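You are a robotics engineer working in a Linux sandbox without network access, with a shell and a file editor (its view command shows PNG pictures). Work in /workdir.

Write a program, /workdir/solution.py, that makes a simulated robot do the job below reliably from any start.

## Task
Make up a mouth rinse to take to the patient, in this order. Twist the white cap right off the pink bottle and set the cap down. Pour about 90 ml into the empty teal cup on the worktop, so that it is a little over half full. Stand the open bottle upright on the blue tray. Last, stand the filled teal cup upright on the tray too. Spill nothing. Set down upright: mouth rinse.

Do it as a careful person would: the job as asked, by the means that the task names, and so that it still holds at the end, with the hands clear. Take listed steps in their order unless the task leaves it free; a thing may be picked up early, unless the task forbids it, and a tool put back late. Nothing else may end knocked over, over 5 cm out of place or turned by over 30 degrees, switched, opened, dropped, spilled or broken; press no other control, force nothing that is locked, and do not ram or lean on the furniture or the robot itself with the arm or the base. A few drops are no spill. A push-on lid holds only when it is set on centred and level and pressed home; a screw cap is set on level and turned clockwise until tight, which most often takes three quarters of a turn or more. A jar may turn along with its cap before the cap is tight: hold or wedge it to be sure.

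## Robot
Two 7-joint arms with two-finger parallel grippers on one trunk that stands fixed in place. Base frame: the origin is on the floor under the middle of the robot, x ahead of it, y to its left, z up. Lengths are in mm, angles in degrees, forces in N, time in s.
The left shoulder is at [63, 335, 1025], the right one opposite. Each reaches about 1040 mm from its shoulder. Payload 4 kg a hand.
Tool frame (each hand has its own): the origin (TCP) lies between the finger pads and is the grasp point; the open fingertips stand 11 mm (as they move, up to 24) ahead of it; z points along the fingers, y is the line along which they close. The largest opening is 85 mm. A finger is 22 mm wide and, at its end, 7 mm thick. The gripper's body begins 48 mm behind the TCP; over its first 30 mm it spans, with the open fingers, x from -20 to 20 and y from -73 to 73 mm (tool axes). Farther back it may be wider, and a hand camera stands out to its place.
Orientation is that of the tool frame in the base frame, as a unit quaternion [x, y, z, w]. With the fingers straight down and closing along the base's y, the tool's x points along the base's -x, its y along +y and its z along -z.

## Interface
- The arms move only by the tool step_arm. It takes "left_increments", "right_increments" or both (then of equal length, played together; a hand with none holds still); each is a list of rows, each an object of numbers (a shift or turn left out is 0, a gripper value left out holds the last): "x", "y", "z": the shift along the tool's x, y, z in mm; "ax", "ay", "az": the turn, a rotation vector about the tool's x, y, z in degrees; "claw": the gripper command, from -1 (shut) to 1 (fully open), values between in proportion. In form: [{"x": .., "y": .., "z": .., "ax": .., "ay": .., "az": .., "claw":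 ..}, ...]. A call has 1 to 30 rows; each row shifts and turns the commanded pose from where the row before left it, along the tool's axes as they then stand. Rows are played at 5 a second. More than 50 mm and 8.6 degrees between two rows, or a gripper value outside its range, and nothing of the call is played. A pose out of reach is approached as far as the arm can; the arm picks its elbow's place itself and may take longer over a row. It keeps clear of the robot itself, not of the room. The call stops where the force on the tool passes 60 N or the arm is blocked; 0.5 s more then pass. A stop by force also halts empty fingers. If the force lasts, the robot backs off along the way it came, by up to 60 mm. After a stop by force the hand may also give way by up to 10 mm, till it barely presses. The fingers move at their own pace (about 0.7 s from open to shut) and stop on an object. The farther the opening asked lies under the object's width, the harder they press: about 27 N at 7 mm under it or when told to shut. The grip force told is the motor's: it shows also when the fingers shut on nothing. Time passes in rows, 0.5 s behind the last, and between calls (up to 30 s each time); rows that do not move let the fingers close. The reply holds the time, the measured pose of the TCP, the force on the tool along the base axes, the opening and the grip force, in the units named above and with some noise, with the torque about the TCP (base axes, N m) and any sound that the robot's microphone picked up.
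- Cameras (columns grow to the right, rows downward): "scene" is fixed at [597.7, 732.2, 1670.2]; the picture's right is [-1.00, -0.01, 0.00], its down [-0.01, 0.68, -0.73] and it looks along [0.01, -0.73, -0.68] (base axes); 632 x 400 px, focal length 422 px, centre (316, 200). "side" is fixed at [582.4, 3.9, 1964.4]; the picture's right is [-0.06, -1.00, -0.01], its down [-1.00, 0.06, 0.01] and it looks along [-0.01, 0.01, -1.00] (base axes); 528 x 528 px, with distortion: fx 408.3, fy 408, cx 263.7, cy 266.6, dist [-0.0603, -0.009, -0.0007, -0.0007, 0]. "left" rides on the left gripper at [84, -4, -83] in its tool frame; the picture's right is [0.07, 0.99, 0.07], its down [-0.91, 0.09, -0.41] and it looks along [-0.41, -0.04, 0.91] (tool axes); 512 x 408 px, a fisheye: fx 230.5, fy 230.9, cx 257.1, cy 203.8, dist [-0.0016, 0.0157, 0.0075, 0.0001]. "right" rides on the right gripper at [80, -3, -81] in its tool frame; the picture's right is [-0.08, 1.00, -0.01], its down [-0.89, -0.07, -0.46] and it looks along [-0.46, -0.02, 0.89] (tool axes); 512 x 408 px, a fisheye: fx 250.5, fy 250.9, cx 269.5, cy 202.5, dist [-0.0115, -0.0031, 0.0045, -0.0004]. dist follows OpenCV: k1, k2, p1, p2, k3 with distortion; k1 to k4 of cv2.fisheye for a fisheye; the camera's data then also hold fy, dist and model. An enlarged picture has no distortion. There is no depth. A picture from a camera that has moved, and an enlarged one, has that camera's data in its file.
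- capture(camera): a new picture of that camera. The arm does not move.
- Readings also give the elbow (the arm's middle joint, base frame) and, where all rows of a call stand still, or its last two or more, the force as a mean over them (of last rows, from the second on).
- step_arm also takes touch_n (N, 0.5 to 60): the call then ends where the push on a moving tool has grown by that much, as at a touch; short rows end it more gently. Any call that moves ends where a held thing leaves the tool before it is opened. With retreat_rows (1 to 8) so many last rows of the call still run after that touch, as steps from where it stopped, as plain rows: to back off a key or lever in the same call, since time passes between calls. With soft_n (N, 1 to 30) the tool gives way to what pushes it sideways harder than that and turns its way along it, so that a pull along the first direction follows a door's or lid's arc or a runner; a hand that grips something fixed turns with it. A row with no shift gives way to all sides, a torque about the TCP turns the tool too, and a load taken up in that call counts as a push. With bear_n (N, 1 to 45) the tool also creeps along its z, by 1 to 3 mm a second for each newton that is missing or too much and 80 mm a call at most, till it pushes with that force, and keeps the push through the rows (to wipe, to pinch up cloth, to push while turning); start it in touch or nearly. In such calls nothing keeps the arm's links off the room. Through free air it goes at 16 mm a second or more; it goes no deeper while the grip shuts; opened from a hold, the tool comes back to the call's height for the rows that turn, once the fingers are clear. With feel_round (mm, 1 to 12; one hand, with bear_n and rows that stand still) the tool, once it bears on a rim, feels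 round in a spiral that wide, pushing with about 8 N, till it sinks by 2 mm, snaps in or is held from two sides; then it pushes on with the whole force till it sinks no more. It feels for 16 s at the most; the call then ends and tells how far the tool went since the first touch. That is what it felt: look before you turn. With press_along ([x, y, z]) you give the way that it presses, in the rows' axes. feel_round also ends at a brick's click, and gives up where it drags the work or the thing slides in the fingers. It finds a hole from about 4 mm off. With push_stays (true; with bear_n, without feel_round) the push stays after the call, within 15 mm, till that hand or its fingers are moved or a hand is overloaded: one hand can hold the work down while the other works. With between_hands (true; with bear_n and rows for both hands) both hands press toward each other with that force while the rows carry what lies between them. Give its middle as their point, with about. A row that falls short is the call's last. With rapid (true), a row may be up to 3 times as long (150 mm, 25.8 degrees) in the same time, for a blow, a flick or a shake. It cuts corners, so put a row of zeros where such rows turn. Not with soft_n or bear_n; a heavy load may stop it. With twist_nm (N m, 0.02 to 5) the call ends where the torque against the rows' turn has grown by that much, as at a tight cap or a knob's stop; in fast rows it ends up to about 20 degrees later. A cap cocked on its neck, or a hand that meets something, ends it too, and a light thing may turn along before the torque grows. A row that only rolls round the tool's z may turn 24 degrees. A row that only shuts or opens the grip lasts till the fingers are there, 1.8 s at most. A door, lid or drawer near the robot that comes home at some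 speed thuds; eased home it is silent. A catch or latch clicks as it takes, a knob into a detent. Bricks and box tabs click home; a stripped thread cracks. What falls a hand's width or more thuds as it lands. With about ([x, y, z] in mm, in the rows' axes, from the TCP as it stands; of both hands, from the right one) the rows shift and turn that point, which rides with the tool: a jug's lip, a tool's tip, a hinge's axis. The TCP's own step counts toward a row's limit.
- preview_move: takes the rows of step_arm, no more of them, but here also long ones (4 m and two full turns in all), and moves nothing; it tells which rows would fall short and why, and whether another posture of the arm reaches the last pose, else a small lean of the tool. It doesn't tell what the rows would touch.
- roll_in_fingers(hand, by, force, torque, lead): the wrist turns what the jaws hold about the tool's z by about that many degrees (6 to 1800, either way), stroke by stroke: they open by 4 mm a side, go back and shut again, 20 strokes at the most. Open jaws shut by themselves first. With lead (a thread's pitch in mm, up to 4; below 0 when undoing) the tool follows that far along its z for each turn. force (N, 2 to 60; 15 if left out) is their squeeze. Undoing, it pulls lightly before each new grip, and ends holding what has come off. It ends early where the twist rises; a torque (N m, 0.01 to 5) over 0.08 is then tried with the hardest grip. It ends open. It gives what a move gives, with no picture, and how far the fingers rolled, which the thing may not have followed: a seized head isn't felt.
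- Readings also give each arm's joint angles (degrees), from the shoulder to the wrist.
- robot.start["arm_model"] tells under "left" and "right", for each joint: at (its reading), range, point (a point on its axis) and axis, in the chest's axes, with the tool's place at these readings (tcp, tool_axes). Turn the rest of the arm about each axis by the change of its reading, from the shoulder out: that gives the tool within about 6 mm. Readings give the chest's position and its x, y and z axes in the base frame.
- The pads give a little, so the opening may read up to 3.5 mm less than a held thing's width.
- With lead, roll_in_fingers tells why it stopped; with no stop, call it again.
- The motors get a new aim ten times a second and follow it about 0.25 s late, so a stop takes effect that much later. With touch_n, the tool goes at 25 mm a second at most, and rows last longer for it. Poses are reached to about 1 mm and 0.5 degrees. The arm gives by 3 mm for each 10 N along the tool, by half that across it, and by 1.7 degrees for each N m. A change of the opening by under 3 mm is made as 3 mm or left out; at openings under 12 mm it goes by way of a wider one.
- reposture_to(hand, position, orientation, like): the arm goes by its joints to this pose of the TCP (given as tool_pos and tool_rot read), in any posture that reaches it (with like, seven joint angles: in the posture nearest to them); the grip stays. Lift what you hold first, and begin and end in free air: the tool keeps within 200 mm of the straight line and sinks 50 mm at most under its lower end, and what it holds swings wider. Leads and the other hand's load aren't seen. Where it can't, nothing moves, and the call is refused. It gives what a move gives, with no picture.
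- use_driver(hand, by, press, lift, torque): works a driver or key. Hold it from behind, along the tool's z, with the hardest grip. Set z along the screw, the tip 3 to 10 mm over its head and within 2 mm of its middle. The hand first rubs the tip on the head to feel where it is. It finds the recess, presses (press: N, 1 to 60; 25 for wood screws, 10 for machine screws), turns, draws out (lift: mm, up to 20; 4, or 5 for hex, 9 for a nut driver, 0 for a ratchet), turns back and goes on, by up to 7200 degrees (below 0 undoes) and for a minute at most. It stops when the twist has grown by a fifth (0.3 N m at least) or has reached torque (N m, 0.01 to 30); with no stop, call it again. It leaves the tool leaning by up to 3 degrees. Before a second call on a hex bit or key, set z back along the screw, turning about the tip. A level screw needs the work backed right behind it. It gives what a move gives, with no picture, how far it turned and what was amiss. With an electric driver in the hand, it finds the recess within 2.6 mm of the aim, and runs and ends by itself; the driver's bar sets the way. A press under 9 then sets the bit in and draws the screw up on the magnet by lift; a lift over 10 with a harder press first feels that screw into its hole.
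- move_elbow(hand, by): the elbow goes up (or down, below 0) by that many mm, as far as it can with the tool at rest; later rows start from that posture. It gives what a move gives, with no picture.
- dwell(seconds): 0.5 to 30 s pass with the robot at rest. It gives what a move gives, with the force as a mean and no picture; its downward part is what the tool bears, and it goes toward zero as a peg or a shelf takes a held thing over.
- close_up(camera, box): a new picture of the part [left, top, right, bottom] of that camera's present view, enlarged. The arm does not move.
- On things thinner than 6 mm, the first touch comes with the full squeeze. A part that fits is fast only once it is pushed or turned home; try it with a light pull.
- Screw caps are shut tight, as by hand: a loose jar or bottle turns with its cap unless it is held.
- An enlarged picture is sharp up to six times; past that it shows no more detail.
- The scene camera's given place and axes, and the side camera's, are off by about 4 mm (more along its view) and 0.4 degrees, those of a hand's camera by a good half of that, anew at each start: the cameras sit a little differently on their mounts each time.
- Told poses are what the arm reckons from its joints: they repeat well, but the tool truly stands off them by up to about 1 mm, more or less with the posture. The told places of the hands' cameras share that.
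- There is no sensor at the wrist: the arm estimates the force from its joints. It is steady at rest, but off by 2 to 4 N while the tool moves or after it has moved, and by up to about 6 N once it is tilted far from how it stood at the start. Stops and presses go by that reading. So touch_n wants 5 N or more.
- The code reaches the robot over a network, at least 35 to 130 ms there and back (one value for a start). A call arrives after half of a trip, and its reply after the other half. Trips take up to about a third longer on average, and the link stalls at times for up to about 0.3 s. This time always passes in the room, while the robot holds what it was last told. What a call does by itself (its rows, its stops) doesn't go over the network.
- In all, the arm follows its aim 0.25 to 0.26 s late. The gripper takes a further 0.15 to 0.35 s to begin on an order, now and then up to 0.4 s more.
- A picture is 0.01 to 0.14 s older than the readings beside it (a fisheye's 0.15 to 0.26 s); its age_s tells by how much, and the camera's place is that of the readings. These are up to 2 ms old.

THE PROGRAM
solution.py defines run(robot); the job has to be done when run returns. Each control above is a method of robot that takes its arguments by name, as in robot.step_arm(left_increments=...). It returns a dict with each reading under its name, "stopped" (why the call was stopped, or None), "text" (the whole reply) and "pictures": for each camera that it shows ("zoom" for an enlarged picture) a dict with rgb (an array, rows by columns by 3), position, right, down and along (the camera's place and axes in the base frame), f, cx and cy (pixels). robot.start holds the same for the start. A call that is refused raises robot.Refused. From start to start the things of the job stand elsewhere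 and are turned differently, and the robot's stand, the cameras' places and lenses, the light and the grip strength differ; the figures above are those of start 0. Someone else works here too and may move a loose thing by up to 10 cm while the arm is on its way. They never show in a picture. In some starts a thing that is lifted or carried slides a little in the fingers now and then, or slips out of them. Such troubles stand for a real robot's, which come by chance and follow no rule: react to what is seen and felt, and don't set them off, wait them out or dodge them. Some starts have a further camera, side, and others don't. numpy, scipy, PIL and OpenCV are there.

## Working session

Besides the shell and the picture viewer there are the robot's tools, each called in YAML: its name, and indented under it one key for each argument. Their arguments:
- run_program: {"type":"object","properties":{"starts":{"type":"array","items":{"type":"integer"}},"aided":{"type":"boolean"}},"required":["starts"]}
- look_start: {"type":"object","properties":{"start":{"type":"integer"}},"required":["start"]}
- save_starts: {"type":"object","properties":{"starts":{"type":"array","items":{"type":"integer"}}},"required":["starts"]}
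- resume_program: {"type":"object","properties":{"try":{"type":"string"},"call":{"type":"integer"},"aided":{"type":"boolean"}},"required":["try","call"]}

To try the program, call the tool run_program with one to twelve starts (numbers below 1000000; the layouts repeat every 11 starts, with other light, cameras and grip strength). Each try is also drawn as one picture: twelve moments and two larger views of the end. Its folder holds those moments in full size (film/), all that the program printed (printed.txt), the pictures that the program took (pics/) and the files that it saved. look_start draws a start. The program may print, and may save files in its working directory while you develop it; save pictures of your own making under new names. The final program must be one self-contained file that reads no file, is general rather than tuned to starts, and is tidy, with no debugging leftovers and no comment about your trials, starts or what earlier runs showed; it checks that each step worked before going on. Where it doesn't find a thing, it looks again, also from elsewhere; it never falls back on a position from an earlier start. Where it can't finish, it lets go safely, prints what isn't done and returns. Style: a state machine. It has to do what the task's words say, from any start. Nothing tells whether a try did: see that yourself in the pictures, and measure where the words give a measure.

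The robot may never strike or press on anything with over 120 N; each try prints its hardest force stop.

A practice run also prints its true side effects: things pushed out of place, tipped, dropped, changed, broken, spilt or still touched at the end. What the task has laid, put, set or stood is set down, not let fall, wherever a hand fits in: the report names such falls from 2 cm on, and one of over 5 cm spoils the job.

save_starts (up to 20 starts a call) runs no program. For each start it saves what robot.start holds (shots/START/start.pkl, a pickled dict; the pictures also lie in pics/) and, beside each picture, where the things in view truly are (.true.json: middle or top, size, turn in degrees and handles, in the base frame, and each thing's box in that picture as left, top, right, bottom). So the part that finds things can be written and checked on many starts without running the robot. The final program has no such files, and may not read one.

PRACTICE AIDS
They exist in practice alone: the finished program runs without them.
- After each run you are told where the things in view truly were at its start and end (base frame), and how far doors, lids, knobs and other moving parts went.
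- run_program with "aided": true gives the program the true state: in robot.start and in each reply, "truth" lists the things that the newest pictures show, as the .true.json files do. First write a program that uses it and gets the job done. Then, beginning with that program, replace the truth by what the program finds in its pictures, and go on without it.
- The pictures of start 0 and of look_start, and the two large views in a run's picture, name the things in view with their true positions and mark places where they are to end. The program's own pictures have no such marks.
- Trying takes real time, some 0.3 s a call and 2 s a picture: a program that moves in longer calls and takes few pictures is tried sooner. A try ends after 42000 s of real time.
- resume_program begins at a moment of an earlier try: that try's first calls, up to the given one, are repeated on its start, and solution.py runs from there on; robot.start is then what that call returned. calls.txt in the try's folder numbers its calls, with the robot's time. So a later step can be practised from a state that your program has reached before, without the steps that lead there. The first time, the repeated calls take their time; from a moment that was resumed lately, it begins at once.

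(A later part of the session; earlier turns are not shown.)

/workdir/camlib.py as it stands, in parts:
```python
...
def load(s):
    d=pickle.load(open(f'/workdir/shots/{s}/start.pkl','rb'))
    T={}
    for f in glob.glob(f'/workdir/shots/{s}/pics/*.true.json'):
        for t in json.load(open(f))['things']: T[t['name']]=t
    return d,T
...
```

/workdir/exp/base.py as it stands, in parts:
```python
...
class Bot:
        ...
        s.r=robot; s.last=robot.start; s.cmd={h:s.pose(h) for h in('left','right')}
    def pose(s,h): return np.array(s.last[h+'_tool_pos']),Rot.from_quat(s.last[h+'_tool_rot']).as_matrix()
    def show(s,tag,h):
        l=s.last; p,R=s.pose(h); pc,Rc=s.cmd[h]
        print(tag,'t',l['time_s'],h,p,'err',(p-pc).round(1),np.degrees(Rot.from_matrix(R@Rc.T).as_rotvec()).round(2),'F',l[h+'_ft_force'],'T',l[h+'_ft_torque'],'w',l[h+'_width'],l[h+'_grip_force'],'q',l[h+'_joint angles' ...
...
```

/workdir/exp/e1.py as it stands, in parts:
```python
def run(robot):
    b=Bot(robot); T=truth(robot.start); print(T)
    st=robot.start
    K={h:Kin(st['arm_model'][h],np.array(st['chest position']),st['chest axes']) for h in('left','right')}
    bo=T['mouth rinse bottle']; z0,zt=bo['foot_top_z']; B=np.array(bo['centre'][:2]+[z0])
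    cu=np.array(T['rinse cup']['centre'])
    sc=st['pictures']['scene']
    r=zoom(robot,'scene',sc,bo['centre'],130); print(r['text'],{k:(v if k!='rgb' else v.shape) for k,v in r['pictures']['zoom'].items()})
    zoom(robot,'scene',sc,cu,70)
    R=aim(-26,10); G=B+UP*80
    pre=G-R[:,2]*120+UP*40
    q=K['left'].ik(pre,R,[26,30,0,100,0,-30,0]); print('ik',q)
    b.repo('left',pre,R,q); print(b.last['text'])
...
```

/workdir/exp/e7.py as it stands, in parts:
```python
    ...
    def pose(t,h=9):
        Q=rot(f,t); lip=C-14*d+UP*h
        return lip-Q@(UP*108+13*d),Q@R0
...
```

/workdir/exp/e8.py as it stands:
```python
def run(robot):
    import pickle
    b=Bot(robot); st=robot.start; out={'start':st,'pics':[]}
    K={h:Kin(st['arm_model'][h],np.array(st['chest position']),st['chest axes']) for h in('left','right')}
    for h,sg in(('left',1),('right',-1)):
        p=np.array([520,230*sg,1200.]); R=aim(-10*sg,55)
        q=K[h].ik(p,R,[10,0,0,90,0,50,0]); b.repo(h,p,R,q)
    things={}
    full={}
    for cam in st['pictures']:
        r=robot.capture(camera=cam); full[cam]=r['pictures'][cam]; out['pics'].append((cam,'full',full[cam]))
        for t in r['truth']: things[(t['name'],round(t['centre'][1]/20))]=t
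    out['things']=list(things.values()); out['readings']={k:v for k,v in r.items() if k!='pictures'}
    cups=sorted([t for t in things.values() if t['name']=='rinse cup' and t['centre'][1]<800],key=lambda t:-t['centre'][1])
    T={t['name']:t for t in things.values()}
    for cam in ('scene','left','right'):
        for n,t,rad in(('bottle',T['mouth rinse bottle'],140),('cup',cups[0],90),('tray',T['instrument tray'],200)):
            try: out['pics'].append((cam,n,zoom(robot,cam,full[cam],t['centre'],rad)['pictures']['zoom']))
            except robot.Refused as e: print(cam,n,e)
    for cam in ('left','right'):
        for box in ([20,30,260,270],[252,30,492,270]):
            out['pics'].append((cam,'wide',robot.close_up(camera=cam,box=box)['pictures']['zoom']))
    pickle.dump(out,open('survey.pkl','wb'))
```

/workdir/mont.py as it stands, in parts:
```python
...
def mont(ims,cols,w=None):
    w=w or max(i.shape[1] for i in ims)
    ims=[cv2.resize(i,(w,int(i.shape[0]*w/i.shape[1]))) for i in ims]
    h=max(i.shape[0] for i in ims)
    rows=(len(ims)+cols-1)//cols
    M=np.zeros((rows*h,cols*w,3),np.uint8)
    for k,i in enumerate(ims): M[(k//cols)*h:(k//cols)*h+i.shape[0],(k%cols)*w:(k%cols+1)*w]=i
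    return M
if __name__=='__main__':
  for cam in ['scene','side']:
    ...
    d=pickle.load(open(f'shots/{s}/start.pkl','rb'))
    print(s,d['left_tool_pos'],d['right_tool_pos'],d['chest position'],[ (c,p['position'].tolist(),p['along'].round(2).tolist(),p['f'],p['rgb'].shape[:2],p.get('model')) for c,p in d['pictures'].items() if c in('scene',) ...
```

```bash
cd /workdir; mkdir -p src; cat > src/a_head.py <<'E'
"""Make up a mouth rinse: uncap the bottle, pour 90 ml, put bottle and cup on the tray.

Lengths are in mm, angles in degrees, volumes in ml, all in the robot's base frame.
"""
import itertools
from collections import namedtuple
from functools import cached_property

import cv2
import numpy as np
from scipy import ndimage
from scipy.optimize import least_squares
from scipy.spatial.transform import Rotation

UP = np.array([0.0, 0.0, 1.0])
HANDS = ("left", "right")
OTHER = {"left": "right", "right": "left"}
SIDE = {"left": 1.0, "right": -1.0}

# Outlines (radius, height) at unit scale; the true scale is measured.
BOTTLE_OUTLINE = np.array([(29, 0), (33, 2), (34.5, 6), (34.5, 128), (33.8, 134), (31.5, 140),
                           (24.5, 151), (16.5, 163), (13.5, 168)])
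NECK_OUTLINE = np.array([(15.5, 169), (15.5, 171), (12.7, 172), (12.7, 188)])
LABEL_SPAN = (9, 113)
BOTTLE_RADIUS, BOTTLE_HEIGHT, MOUTH_RADIUS = 35.0, 188.0, 12.7
CAP_RADIUS, CAP_HEIGHT, CAP_TOP = 15.5, 16.0, 191.5
CUP_OUTLINE = np.array([(21, 0), (22.3, 1.5), (25.2, 24), (27.8, 44), (29, 54), (30.9, 64),
                        (32.9, 74), (33.7, 77.5), (34.8, 79), (34, 80.6)])
CUP_RADIUS, CUP_HEIGHT, CUP_WALL, CUP_FLOOR = 35.0, 80.6, 1.0, 2.0
TRAY_OUTLINE = np.array([(9, 0), (12, 3), (14, 15), (15, 16.5), (14, 18)])
TRAY_HALF, TRAY_CORNER, TRAY_HEIGHT, TRAY_FLOOR = np.array([140.0, 90.0]), 15.0, 18.0, 4.0
WORKTOP_DEPTH = 530.0


class Trouble(Exception):
    """A step did not work out."""


# ---------------------------------------------------------------- geometry

Pose = namedtuple("Pose", "p R")


def unit(v):
    return v / np.linalg.norm(v, axis=-1, keepdims=True)


def turn(axis, degrees):
    return Rotation.from_rotvec(unit(np.asarray(axis, float)) * np.radians(degrees)).as_matrix()


def heading(azimuth):
    return np.array([np.cos(np.radians(azimuth)), np.sin(np.radians(azimuth)), 0.0])


def azimuth_of(v):
    return float(np.degrees(np.arctan2(v[1], v[0])))


def aim(azimuth, pitch):
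    """Tool axes with the fingers along the azimuth, pitched down, and the camera on top."""
    ahead, (c, s, _) = heading(azimuth), heading(pitch)
    x, z = s * ahead + c * UP, c * ahead - s * UP
    return np.stack([x, np.cross(z, x), z], axis=1)


def shifted(pose, by):
    return Pose(pose.p + by, pose.R)


def interpolate(start, poses, step, angle):
    """Poses from start through the given ones, at most step and angle apart."""
    out = []
    for end in poses:
        spin = Rotation.from_matrix(end.R @ start.R.T).as_rotvec()
        count = max(np.linalg.norm(end.p - start.p) / step, np.degrees(np.linalg.norm(spin)) / angle)
        parts = np.linspace(0, 1, max(1, int(np.ceil(count))) + 1)[1:]
        turns = Rotation.from_rotvec(parts[:, None] * spin).as_matrix()
        out += [Pose(start.p + t * (end.p - start.p), Q @ start.R) for t, Q in zip(parts, turns)]
        start = end
    return out


def plane_grid(xs, ys, z=0.0):
    x, y = np.meshgrid(xs, ys, indexing="ij")
    return np.stack([x, y, np.full(x.shape, z)], axis=-1).astype(float)


def flat_distance(a, b):
    return np.linalg.norm((np.asarray(a) - np.asarray(b))[..., :2], axis=-1)

E
cat > src/b_vision.py <<'E'

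# ---------------------------------------------------------------- pictures

class View:
    """A picture with the camera that took it."""

    COLOURS = {"pink": (340, 24, 0.2, 0.42), "teal": (185, 20, 0.27, 0.0), "blue": (224, 17, 0.33, 0.1)}

    def __init__(self, camera, picture, mount, time=0.0):
        self.camera, self.mount, self.rgb = camera, mount, np.asarray(picture["rgb"])
        self.time = time - picture.get("age_s", 0.0)
        self.told_position = np.asarray(picture["position"], float)
        self.told_axes = np.array([picture["right"], picture["down"], picture["along"]], float)
        self.focal = np.array([picture["f"], picture.get("fy", picture["f"])])
        self.centre = np.array([picture["cx"], picture["cy"]]) - 0.5
        self.model, self.dist = picture.get("model"), picture.get("dist")
        self.size = np.array(self.rgb.shape[1::-1])
        self.masks = {}
        self.correct(np.zeros(6))

    def correct(self, bias):
        """Apply the camera's mounting error: a shift and a small turn in the mount's axes."""
        self.spin = Rotation.from_rotvec(self.mount @ bias[3:]).as_matrix()
        self.position = self.told_position + self.mount @ bias[:3]
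        self.axes = self.told_axes @ self.spin.T

    def project(self, points):
        local = (points - self.position) @ self.axes.T
        xy, z, k = local[..., :2], local[..., 2:], self.dist
        if self.model == "fisheye":
            r = np.linalg.norm(xy, axis=-1, keepdims=True) + 1e-9
            t = np.arctan2(r, z)
            xy = xy / r * t * np.polyval([k[3], k[2], k[1], k[0], 1], t * t)
        else:
            xy = xy / np.maximum(z, 1e-3)
            if k is not None:
                r2 = np.minimum((xy * xy).sum(axis=-1, keepdims=True), 1.5)
                xy = xy * np.polyval([k[4], k[1], k[0], 1], r2)
        return self.centre + self.focal * xy

    def sample(self, image, points, outside=0.0):
        """The image's values where the points show."""
        pixels = self.project(points)
        return ndimage.map_coordinates(image, [pixels[..., 1], pixels[..., 0]], order=1, cval=outside)

    def shows(self, point):
        return self.sample(self.lit, np.asarray(point)[None])[0] > 0.5

    @cached_property
    def lit(self):
        """1 inside the lens's image circle."""
        if self.model != "fisheye":
            return np.ones(self.rgb.shape[:2], np.float32)
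        rows, cols = np.indices(self.rgb.shape[:2])
        radius = np.hypot(cols - self.centre[0], rows - self.centre[1])
        return (radius < np.percentile(radius[self.rgb.max(axis=2) > 50], 99.8) - 5).astype(np.float32)

    @cached_property
    def balanced(self):
        """The picture with its grey background scaled to (1, 1, 1)."""
        rgb = cv2.GaussianBlur(self.rgb.astype(np.float32), (0, 0), 0.9)
        few = rgb[::4, ::4].reshape(-1, 3)
        top = few.max(axis=1)
        grey = few[(few.mean(axis=1) > 55) & (top - few.min(axis=1) < 0.27 * top)]
        if len(grey) < 50:
            return rgb / 128
        cast = np.median(grey / grey.mean(axis=1, keepdims=True), axis=0)
        return (rgb / (cast * np.median(grey))).astype(np.float32)

    @cached_property
    def hsv(self):
        return cv2.cvtColor(self.balanced, cv2.COLOR_RGB2HSV)

    @cached_property
    def black(self):
        """Dark colourless parts, such as the grippers."""
        return ((self.hsv[..., 2] < 0.36) & (self.hsv[..., 1] < 0.3)).astype(np.float32)

    def mask(self, colour):
        if colour not in self.masks:
            hue, spread, saturation, value = self.COLOURS[colour]
            h, s, v = np.moveaxis(self.hsv, 2, 0)
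            mask = (np.abs((h - hue + 180) % 360 - 180) < spread) & (s > saturation) & (v > value)
            mask = cv2.morphologyEx((mask * self.lit).astype(np.uint8), cv2.MORPH_OPEN, np.ones((3, 3)))
            mask = ndimage.binary_fill_holes(mask)
            self.masks[colour] = cv2.GaussianBlur(mask.astype(np.float32), (0, 0), 0.8)
        return self.masks[colour]


def lathe(outline, skip=(0, 0), straight=(0.0, 0.0), closed=True):
    """Points and normals of an outline swept round an axis or round a rectangle."""
    edges = np.diff(outline, axis=0).astype(float)
    slopes = np.degrees(np.arctan2(-edges[:, 0], edges[:, 1]))
    section = []
    for corner, edge, slope in zip(outline, edges, slopes):
        section += [(*(corner + t * edge), slope) for t in np.arange(0, 1, 3 / np.linalg.norm(edge))]
    for corner, low, high in zip(outline, [-90, *slopes], [*slopes, 90 if closed else slopes[-1]]):
        section += [(*corner, slope) for slope in np.arange(low, high, 6)]
    r, z, slope = np.array([s for s in section if not skip[0] < s[1] < skip[1]]).T[..., None]
    straight = np.array([*straight, 0.0])
    ring = [(heading(a), np.sign(heading(a)) * straight) for a in np.arange(2.5, 360, 5)]
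    if straight.any():
        ring += [(heading(a), (heading(a) + t * heading(a + 90)) * straight)
                 for a in (0, 90, 180, 270) for t in np.linspace(-1, 1, 30)]
    c, s = np.cos(np.radians(slope)), np.sin(np.radians(slope))
    return (np.concatenate([offset + r * out + z * UP for out, offset in ring]),
            np.concatenate([c * out + s * UP for out, _ in ring]))


Fit = namedtuple("Fit", "foot R share count")


class Thing:
    """A coloured thing of known shape, found in pictures by its outline."""

    def __init__(self, name, colour, surface, radius, height, middle):
        self.name, self.colour = name, colour
        self.points, self.normals = surface
        self.unit_radius, self.unit_height, self.unit_middle = radius, height, middle
        self.foot, self.R, self.scale = None, np.eye(3), 1.0
        self.stay = 0  # counts the places at which it has stood

    radius = property(lambda self: self.unit_radius * self.scale)
    height = property(lambda self: self.unit_height * self.scale)
    middle = property(lambda self: self.unit_middle * self.scale)

    def outline(self, view, foot, R, spacing):
        """Offsets from the foot and normals along the silhouette."""
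        points, normals = self.scale * self.points @ R.T, self.normals @ R.T
        rays = unit(foot + points - view.position)
        facing = np.abs((rays * normals).sum(axis=1))
        near = np.flatnonzero(facing < 0.06)
        near = near[np.argsort(facing[near])]
        cells = np.round(rays[near] * np.linalg.norm(foot + R[:, 2] * self.middle - view.position) / spacing)
        keep = near[np.unique(cells, axis=0, return_index=True)[1]]
        return points[keep], normals[keep]

    def search(self, view, foot, span):
        """The place near foot, on the same level, where the silhouette matches best."""
        points, normals = self.outline(view, foot, self.R, 9)
        steps = np.arange(-span, span + 1, 6)
        places = foot + plane_grid(steps, steps).reshape(-1, 1, 3)
        mask = view.mask(self.colour)
        score = view.sample(mask, places + points - 5 * normals) - view.sample(mask, places + points + 5 * normals)
        return places[np.argmax(score.mean(axis=1)), 0]

    def fit(self, view, foot, R, axes=()):
        """Shift the shape, and turn it about the given axes, till it lies on the colour's edge."""
        mask, share, count = view.mask(self.colour), 0.0, 0
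        axes = np.reshape(axes, (-1, 3))
        for reach in (14, 10, 6, 4, 3):
            points, normals = self.outline(view, foot, R, 3)
            along = np.linspace(-reach, reach, 29)
            probes = (foot + points)[:, None] + along[:, None] * normals[:, None]
            level = view.sample(mask, probes) - 0.5
            leaves = (level[:, :-1] > 0) & (level[:, 1:] <= 0)
            at = np.argmin(np.where(leaves, np.abs(along[:-1] + along[1:]), np.inf), axis=1)
            rows = np.arange(len(at))
            inner, outer = level[rows, at], level[rows, at + 1]
            gap = along[at] + (along[1] - along[0]) * inner / np.maximum(inner - outer, 1e-6)
            gap = np.where(leaves[rows, at], gap, 0.0)
            beyond = foot + points + (gap + 2.5)[:, None] * normals
            good = leaves[rows, at] & (view.sample(view.black, beyond) < 0.5) & (view.sample(view.lit, beyond) > 0.5)
            if good.sum() < 12:
                return Fit(foot, R, 0.0, 0)
            pivot = R[:, 2] * self.middle
            slope = np.hstack([normals, np.cross(points - pivot, normals) @ axes.T / 100])[good]
            gap, change = gap[good], np.zeros(slope.shape[1])
            for _ in range(6):
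                weighted = slope.T / (1 + ((gap - slope @ change) / (0.2 * reach)) ** 2)
                change = np.linalg.solve(weighted @ slope + 1e-4 * reach ** 2 * np.eye(len(change)), weighted @ gap)
            spin = Rotation.from_rotvec(change[3:] @ axes / 100).as_matrix()
            foot, R = foot + change[:3] + pivot - spin @ pivot, spin @ R
            count = int((np.abs(gap - slope @ change) < 2).sum())
            share = count / len(points)
        return Fit(foot, R, share, count)

    def find(self, view, foot, span):
        return self.fit(view, self.search(view, foot, span), self.R)


class Tray(Thing):
    def __init__(self):
        surface = lathe(TRAY_OUTLINE, straight=TRAY_HALF - TRAY_CORNER)
        super().__init__("tray", "blue", surface, np.linalg.norm(TRAY_HALF), TRAY_HEIGHT, 12)

    def find(self, view, foot, span):
        steps = np.arange(-span - self.radius, span + self.radius, 3)
        grid = foot + plane_grid(steps, steps)
        labels, count = ndimage.label(view.sample(view.mask(self.colour), grid + self.middle * UP) > 0.5)
        if not count:
            return Fit(foot, self.R, 0.0, 0)
        blob = grid[labels == 1 + np.argmax(np.bincount(labels.ravel())[1:])]
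        centre, (a, b), angle = cv2.minAreaRect(blob[:, :2].astype(np.float32))
        guesses = [(np.array([*centre, foot[2]]), turn(UP, angle + (90 if a < b else 0))), (foot, self.R)]
        return max((self.fit(view, *guess, axes=UP) for guess in guesses), key=lambda fit: fit.share)

    def outside(self, points):
        """How far points lie outside the rim, seen from above; negative within."""
        over = np.abs((points - self.foot) @ self.R)[..., :2] - (TRAY_HALF - TRAY_CORNER) * self.scale
        return (np.linalg.norm(np.maximum(over, 0), axis=-1) + np.minimum(over.max(axis=-1), 0)
                - TRAY_CORNER * self.scale)


CELL = 5
MAP = plane_grid(np.arange(150, 1350, CELL), np.arange(-1100, 1100, CELL))


def agreed_place(views, colour, heights, size):
    """Where on the given levels most cameras see the colour; None unless two of them do."""
    grid, best, most = MAP[::2, ::2], None, 0.3
    for z in heights:
        seen = np.array([view.sample(view.mask(colour), grid + z * UP) for view in views])
        pairs = ndimage.uniform_filter((seen.sum(axis=0) ** 2 - (seen ** 2).sum(axis=0)) / 2, size // (2 * CELL))
        if pairs.max() > most:
            best, most = grid[np.unravel_index(np.argmax(pairs), pairs.shape)] + z * UP, pairs.max()
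    return best


Sighting = namedtuple("Sighting", "thing stay raised camera mount origin ray blur")


class Scene:
    """What is known of the worktop and of the things on it."""

    def __init__(self):
        self.bottle = Thing("bottle", "pink", lathe(BOTTLE_OUTLINE, LABEL_SPAN, closed=False),
                            BOTTLE_RADIUS, CAP_TOP, 125)
        self.cup = Thing("cup", "teal", lathe(CUP_OUTLINE), CUP_RADIUS, CUP_HEIGHT, 55)
        self.tray = Tray()
        self.things = (self.tray, self.bottle, self.cup)
        self.top = None  # the worktop's height
        self.inward = self.front = self.wall = None  # its edges, as distances along inward
        self.clutter = []  # (height, distance map) of whatever else stands on it
        self.cap = None  # where the cap was set down
        self.sightings, self.bias = [], {}

    def level(self, place):
        """The height of what a thing stands on there."""
        return self.top + (TRAY_FLOOR * self.tray.scale if self.tray.outside(place) < -15 else 0.0)

    def rough(self, views):
        """First places from whole pictures; False if a thing does not show."""
        tray = agreed_place(views, "blue", np.arange(740, 1000, 8), 250)
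        if tray is None:
            return False
        self.top = tray[2] - self.tray.middle
        self.tray.foot = tray - self.tray.middle * UP
        for thing in (self.bottle, self.cup):
            place = agreed_place(views, thing.colour, [self.top + thing.middle], 50)
            if place is None:
                return False
            thing.foot = place - thing.middle * UP
        return True

    def note(self, thing, view, fit):
        """Keep a sighting as the vector from the camera as told to the middle of a unit-scale thing."""
        ray = view.spin.T @ (fit.foot + thing.middle * UP - view.position) / thing.scale
        raised = 0.0 if thing is self.tray else self.level(fit.foot) - self.top
        self.sightings.append(Sighting(thing, thing.stay, raised, view.camera, view.mount,
                                       view.told_position, ray, 0.8 / fit.share ** 2))

    def adjust(self):
        """Solve all sightings together for places, sizes, worktop height and camera errors."""
        cameras = sorted({s.camera for s in self.sightings})
        stays = {(s.thing, s.stay): s.origin + s.ray * s.thing.scale for s in self.sightings}
        keys = list(stays)
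        camera = [cameras.index(s.camera) for s in self.sightings]
        stay = [keys.index((s.thing, s.stay)) for s in self.sightings]
        kind = [self.things.index(s.thing) for s in self.sightings]
        raised, mount, origin, ray, blur = (np.array([getattr(s, name) for s in self.sightings])
                                            for name in ("raised", "mount", "origin", "ray", "blur"))
        middle = np.array([s.thing.unit_middle for s in self.sightings])
        spread = np.array([np.repeat((2.0, 0.004) if c in HANDS else (4.0, 0.006), 3) for c in cameras])
        far = np.linalg.norm(ray, axis=1)

        def unpack(x):
            errors, places = np.split(x[4:], [spread.size])
            return x[0], 1 + x[1:4] / 100, errors.reshape(-1, 6), places.reshape(-1, 2)

        def misfit(x):
            top, scales, errors, places = unpack(x)
            shift, spin = (np.einsum("nij,nj->ni", mount, part[camera]) for part in np.hsplit(errors * spread, 2))
            miss = (origin + shift + (ray + np.cross(spin, ray)) * scales[kind, None]
                    - np.column_stack([places[stay], top + raised + middle * scales[kind]]))
            depth = (miss * unit(ray)).sum(axis=1)
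            across = (miss - depth[:, None] * unit(ray)) / (blur * (0.7 + far / 2000))[:, None]
            return np.concatenate([across.ravel(), depth / (blur * 0.03 * far), errors.ravel(),
                                   (scales - scales.mean()) / 0.015, [(scales.mean() - 1) / 0.06]])

        guess = np.concatenate([[self.top], np.zeros(3 + spread.size), *(p[:2] for p in stays.values())])
        self.top, scales, errors, places = unpack(least_squares(misfit, guess, loss="soft_l1", f_scale=2).x)
        self.bias = dict(zip(cameras, errors * spread))
        for thing, scale in zip(self.things, scales):
            thing.scale = scale
            if (thing, thing.stay) in stays:
                thing.foot = np.array([*places[keys.index((thing, thing.stay))], self.top])
                if thing is not self.tray:
                    thing.foot[2] = self.level(thing.foot)

    def find_edges(self, views):
        """The dark strip at the foot of the wall, and the front edge parallel to it."""
        ground = MAP + self.top * UP
        middle = np.mean([thing.foot for thing in self.things], axis=0)
        near = flat_distance(ground, middle) < 620
        slopes, seen = [], []
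        for view in views:
            shade = np.log(view.sample(view.balanced.mean(axis=2), ground) + 0.1)
            plain = view.lit * (1 - view.black) * (view.hsv[..., 1] < 0.25)
            seen.append(ndimage.binary_erosion(view.sample(plain, ground) > 0.5, iterations=2)[near])
            slopes.append(np.stack(np.gradient(ndimage.gaussian_filter(shade, 0.7)), axis=-1)[near])
        slopes, seen = np.array(slopes), np.array(seen)

        def profile(angle, value):
            bins = np.clip(np.round(ground[near] @ heading(angle) / CELL), 0, 399).astype(int)
            total = np.bincount(bins, (value(slopes @ heading(angle)[:2]) * seen).sum(axis=0), 400)
            return ndimage.gaussian_filter1d(total / (np.bincount(bins, seen.sum(axis=0), 400) + 150), 0.7)

        distance, lines = np.arange(400) * CELL, []
        for angle in np.arange(-65, 65, 0.5):
            depths = [thing.foot @ heading(angle) for thing in self.things]
            score = profile(angle, lambda slope: np.clip(-slope, -0.08, 0.08))
            score *= (distance > max(depths) + 30) & (distance < min(depths) + 1.1 * WORKTOP_DEPTH)
            lines.append((score.max(), angle, distance[np.argmax(score)]))
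        _, angle, self.wall = max(lines)
        self.inward = heading(angle)
        expected = self.wall - WORKTOP_DEPTH * self.tray.scale
        score = profile(angle, lambda slope: np.minimum(np.abs(slope), 0.06))
        self.front = distance[np.argmax(score * np.exp(-((distance - expected) / 50) ** 2))]

    def inside_edges(self, points):
        depth = points @ self.inward
        return np.minimum(depth - self.front, self.wall - depth)

    def bare_map(self, view):
        """Per map cell: 1 where this view shows bare worktop, -1 where something else, 0 if it can't tell."""
        ground = MAP + self.top * UP
        shade = np.log(view.sample(view.balanced.mean(axis=2), ground) + 0.1).astype(np.float32)
        slope = np.hypot(*np.gradient(ndimage.gaussian_filter(cv2.medianBlur(shade, 5), 0.6)))
        known = np.zeros(shade.shape, np.uint8)
        for thing in self.things:
            shadow = self.cast(view, thing.foot + thing.scale * thing.points[::5] @ thing.R.T * (1, 1, 1.15))
            cv2.fillConvexPoly(known, cv2.convexHull(np.clip(shadow[:, ::-1], -2000, 2000).astype(np.int32)), 1)
        usable = ((view.sample(view.lit, ground) > 0.99) & (self.inside_edges(ground) > 25)
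                  & ~ndimage.binary_dilation(known, iterations=3))
        smooth = usable & (slope < 0.022)
        disc = cv2.getStructuringElement(cv2.MORPH_ELLIPSE, (7, 7))
        labels, _ = ndimage.label(cv2.erode(smooth.astype(np.uint8), disc))
        beside = labels[ndimage.binary_dilation(known, iterations=12)]
        bare = cv2.dilate(np.isin(labels, beside[beside > 0]).astype(np.uint8), disc) > 0
        bare = ndimage.binary_dilation(bare, iterations=2, mask=smooth)
        return np.where(bare, 1.0, -1.0 * ndimage.binary_erosion(usable, iterations=2))

    def cast(self, view, points):
        """The map cells that lie behind points as the view sees them."""
        rays = points - view.position
        ground = view.position + rays * (self.top - view.position[2]) / np.minimum(rays[..., 2:], -1)
        return (ground - MAP[0, 0])[..., :2] / CELL

    def find_clutter(self, views):
        """Whatever else stands on the worktop: the space through which no camera sees it bare."""
        maps = [self.bare_map(view) for view in views]

        def filled(height):
            cells = [np.moveaxis(self.cast(view, MAP + (self.top + height) * UP), -1, 0) for view in views]
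            votes = np.array([ndimage.map_coordinates(m, c, order=0) for m, c in zip(maps, cells)])
            return (votes.max(axis=0) <= 0) & (votes.sum(axis=0) < 0), votes.sum(axis=0) < -1.5

        free = (self.tray.outside(MAP) < 10) | (self.inside_edges(MAP) < 25)
        for thing in (self.bottle, self.cup):
            free |= flat_distance(MAP, thing.foot) < thing.radius + 20
        low = ndimage.binary_opening((filled(5)[0] | np.logical_and(*filled(72))) & ~free, np.ones((4, 4)))
        labels, count = ndimage.label(ndimage.binary_closing(low, iterations=2))
        above, tall = filled(130)[0], np.zeros_like(low)
        for blob in (labels == i + 1 for i in range(count)):
            if (blob & above).sum() * CELL ** 2 > 3000:
                tall |= blob
        self.clutter = [(self.top + height, ndimage.distance_transform_edt(~cells) * CELL - 8)
                        for height, cells in ((100, low), (250, tall)) if cells.any()]

E
cat > tv.py <<'E'
import pickle,time,sys
exec(open('src/a_head.py').read()+open('src/b_vision.py').read())
from mont import mont
ims=[]
def build(s,verbose=False):
    D=pickle.load(open(f'runs/010_start{s}/survey.pkl','rb')); rd=D['readings']
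    mk=lambda cam,p:View(cam,p,Rotation.from_quat(rd[cam+'_tool_rot']).as_matrix() if cam in HANDS else np.eye(3))
    full=[mk(c,p) for c,k,p in D['pics'] if k=='full' and c!='side']
    sc=Scene(); ok=sc.rough(full); rough=sc.top; sh=[]
    for t in sc.things:
        for c,k,p in D['pics']:
            if k==t.name:
                v=mk(c,p); f=t.find(v,t.foot,60); sh.append(round(f.share,2))
                if f.share>0.4: t.R=f.R; sc.note(t,v,f)
    sc.adjust(); sc.find_edges(full); sc.find_clutter(full)
    if verbose:
        out=[]
        for t,n,i,u in zip(sc.things,('instrument tray','mouth rinse bottle','rinse cup'),(0,2,2),(280,188,81)):
            tr=min([x for x in D['things'] if x['name']==n],key=lambda x:flat_distance(x['centre'],t.foot))
            out.append(f"{(t.foot-tr['centre'])[:2].round(1)} {100*(t.scale-tr['size'][i]/u):.1f}%")
        print(s,ok,'z %.1f (rough %.0f)'%(sc.top-tr['foot_top_z'][0],rough-sc.top),*out,sh,'edge',round(azimuth_of(sc.inward),1),sc.front,sc.wall,round((sc.wall-sc.front)/sc.tray.scale))
    return sc,full,D
def draw(sc,full):
    out=[]
    for v in full:
        g=MAP+sc.top*UP; im=np.stack([v.sample(v.rgb[...,k].astype(np.float32),g) for k in(2,1,0)],-1)
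        b=sc.bare_map(v); im[b>0]*=[0.8,1.1,0.8]
        im[np.abs(sc.inside_edges(g))<3]=(0,255,255)
        for (h,d),col in zip(sc.clutter,((255,0,255),(0,0,255))): im[np.abs(d)<3.1]=col
        out.append(np.clip(im,0,255).astype(np.uint8)[::-1,::-1])
    return np.hstack(out[1:3])
if __name__=='__main__':
    for s in (0,1,2,3,4,5,6,7,8,10,20):
        t0=time.time(); sc,full,D=build(s,True); ims.append(draw(sc,full))
    print(time.time()-t0)
    cv2.imwrite('viz/a.png',mont(ims,2))
E
python3 tv.py
```

```text
Traceback (most recent call last):
  File "/workdir/tv.py", line 34, in <module>
    t0=time.time(); sc,full,D=build(s,True); ims.append(draw(sc,full))
                              ~~~~~^^^^^^^^
  File "/workdir/tv.py", line 8, in build
    full=[mk(c,p) for c,k,p in D['pics'] if k=='full' and c!='side']
          ~~^^^^^
  File "/workdir/tv.py", line 7, in <lambda>
    mk=lambda cam,p:View(cam,p,Rotation.from_quat(rd[cam+'_tool_rot']).as_matrix() if cam in HANDS else np.eye(3))
                                                  ~~^^^^^^^^^^^^^^^^^
KeyError: 'right_tool_rot'
```

View /workdir/viz/a.png

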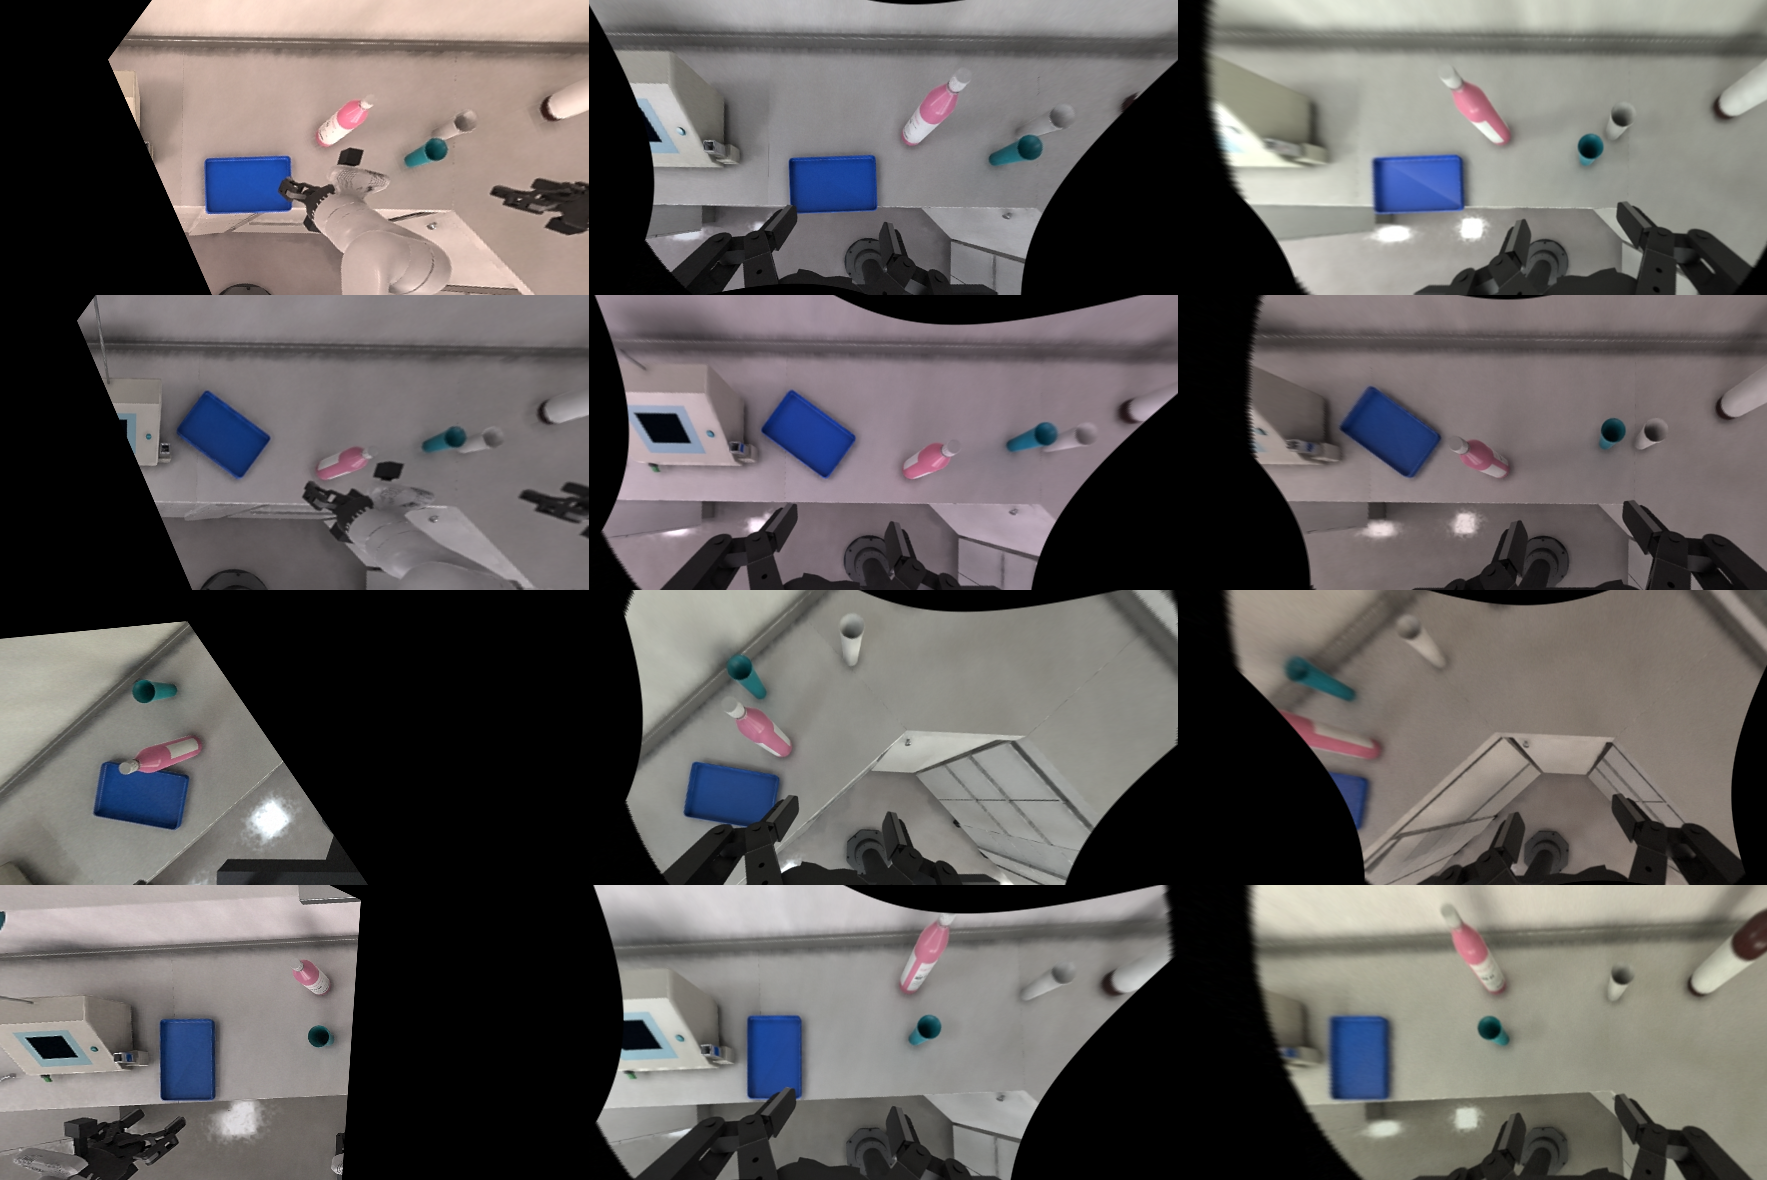

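```bash
cd /workdir
python3 -c "
import pickle
D=pickle.load(open('runs/010_start0/survey.pkl','rb')); print({k:str(v)[:80] for k,v in D['readings'].items()})"
sed -i "s/Rotation.from_quat(rd\[cam+'_tool_rot'\]).as_matrix()/aim(-10*SIDE[cam],55)/" tv.py; python3 tv.py
```

```text
{'stopped': 'None', 'text': 'taken', 'taken': '', 'truth': "[{'name': 'mouth rinse bottle', 'centre': [904.0, -62.0, 979.0], 'size': [71.0, "}
0 True z -0.2 (rough -2) [-1.   1.2] 0.9% [-2.1  1.8] 0.5% [-1.3  2.1] 1.2% [0.85, 1.0, 0.95, 0.94, 0.88, 0.91, 0.95, 0.95, 0.87] edge -3.0 565 1095 512
1 True z -4.9 (rough -43) [1.2 3. ] 1.4% [0.6 2.1] 1.9% [-0.2  0.7] 1.5% [0.92, 0.93, 0.47, 0.83, 0.87, 0.87, 0.93, 1.0, 0.88] edge -0.5 545 1070 505
2 True z -2.2 (rough -8) [-0.9 -1.2] 1.4% [0.2 0.1] 1.6% [ 0.5 -0.8] 1.5% [0.8, 0.96, 0.95, 0.93, 0.88, 0.9, 0.79, 0.86, 0.87] edge -4.5 545 1060 508
3 True z -2.0 (rough 0) [-2.5 -0.2] 1.3% [-1.5  1.8] 1.2% [ 0.7 -0.5] 2.1% [0.83, 1.0, 0.98, 0.82, 0.72, 0.68, 0.94, 0.97, 0.88] edge 0.0 540 1040 502
4 True z 0.3 (rough -14) [-1.6 -1.3] 0.6% [-2.3  0.7] 0.3% [-0.9  1.1] 0.7% [0.52, 1.0, 0.64, 0.76, 0.93, 0.81, 0.81, 0.84, 0.85] edge 3.5 555 1075 517
5 True z -2.1 (rough -22) [-3.7  0.1] 0.8% [-3.8  3.4] 0.9% [-1.6  3.5] 1.1% [0.54, 0.8, 0.67, 0.86, 0.96, 0.91, 0.33, 0.92, 0.82] edge -4.5 535 1045 506
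6 True z 0.5 (rough -5) [ 0.8 -0.2] 1.0% [ 1.3 -0.1] 0.5% [ 1.3 -1. ] 1.2% [0.84, 0.99, 0.96, 0.84, 0.89, 0.91, 0.92, 0.91, 0.89] edge 2.0 545 1060 510
7 True z -0.3 (rough -7) [-0.6  1.8] 1.3% [0.7 4.1] 1.5% [1.6 2.9] 1.4% [0.93, 0.85, 0.73, 0.74, 0.96, 0.85, 0.93, 0.93, 0.81] edge 0.5 545 1050 511
8 True z -18.3 (rough -96) [-1.7 28.4] -3.5% [-6.  7.] -3.5% [ 6.2 10.1] -3.9% [0.42, 0.32, 0.2, 0.21, 0.29, 0.0, 0.57, 0.68, 0.51] edge 41.5 595 1130 543
10 True z 0.2 (rough -11) [-1.4 -2.1] 0.0% [-1.1  1.5] -0.0% [-0.4  0.6] 1.3% [0.96, 0.91, 0.93, 0.59, 0.85, 0.85, 0.85, 0.84, 0.82] edge 2.5 530 1030 509
20 True z -2.6 (rough -1) [-1.1 -0.4] 1.1% [-1.1  0.1] 1.0% [-1.5 -1. ] 1.1% [1.0, 0.91, 0.99, 0.84, 0.75, 0.79, 0.96, 1.0, 0.87] edge 2.0 540 1055 510
1.2730050086975098
```

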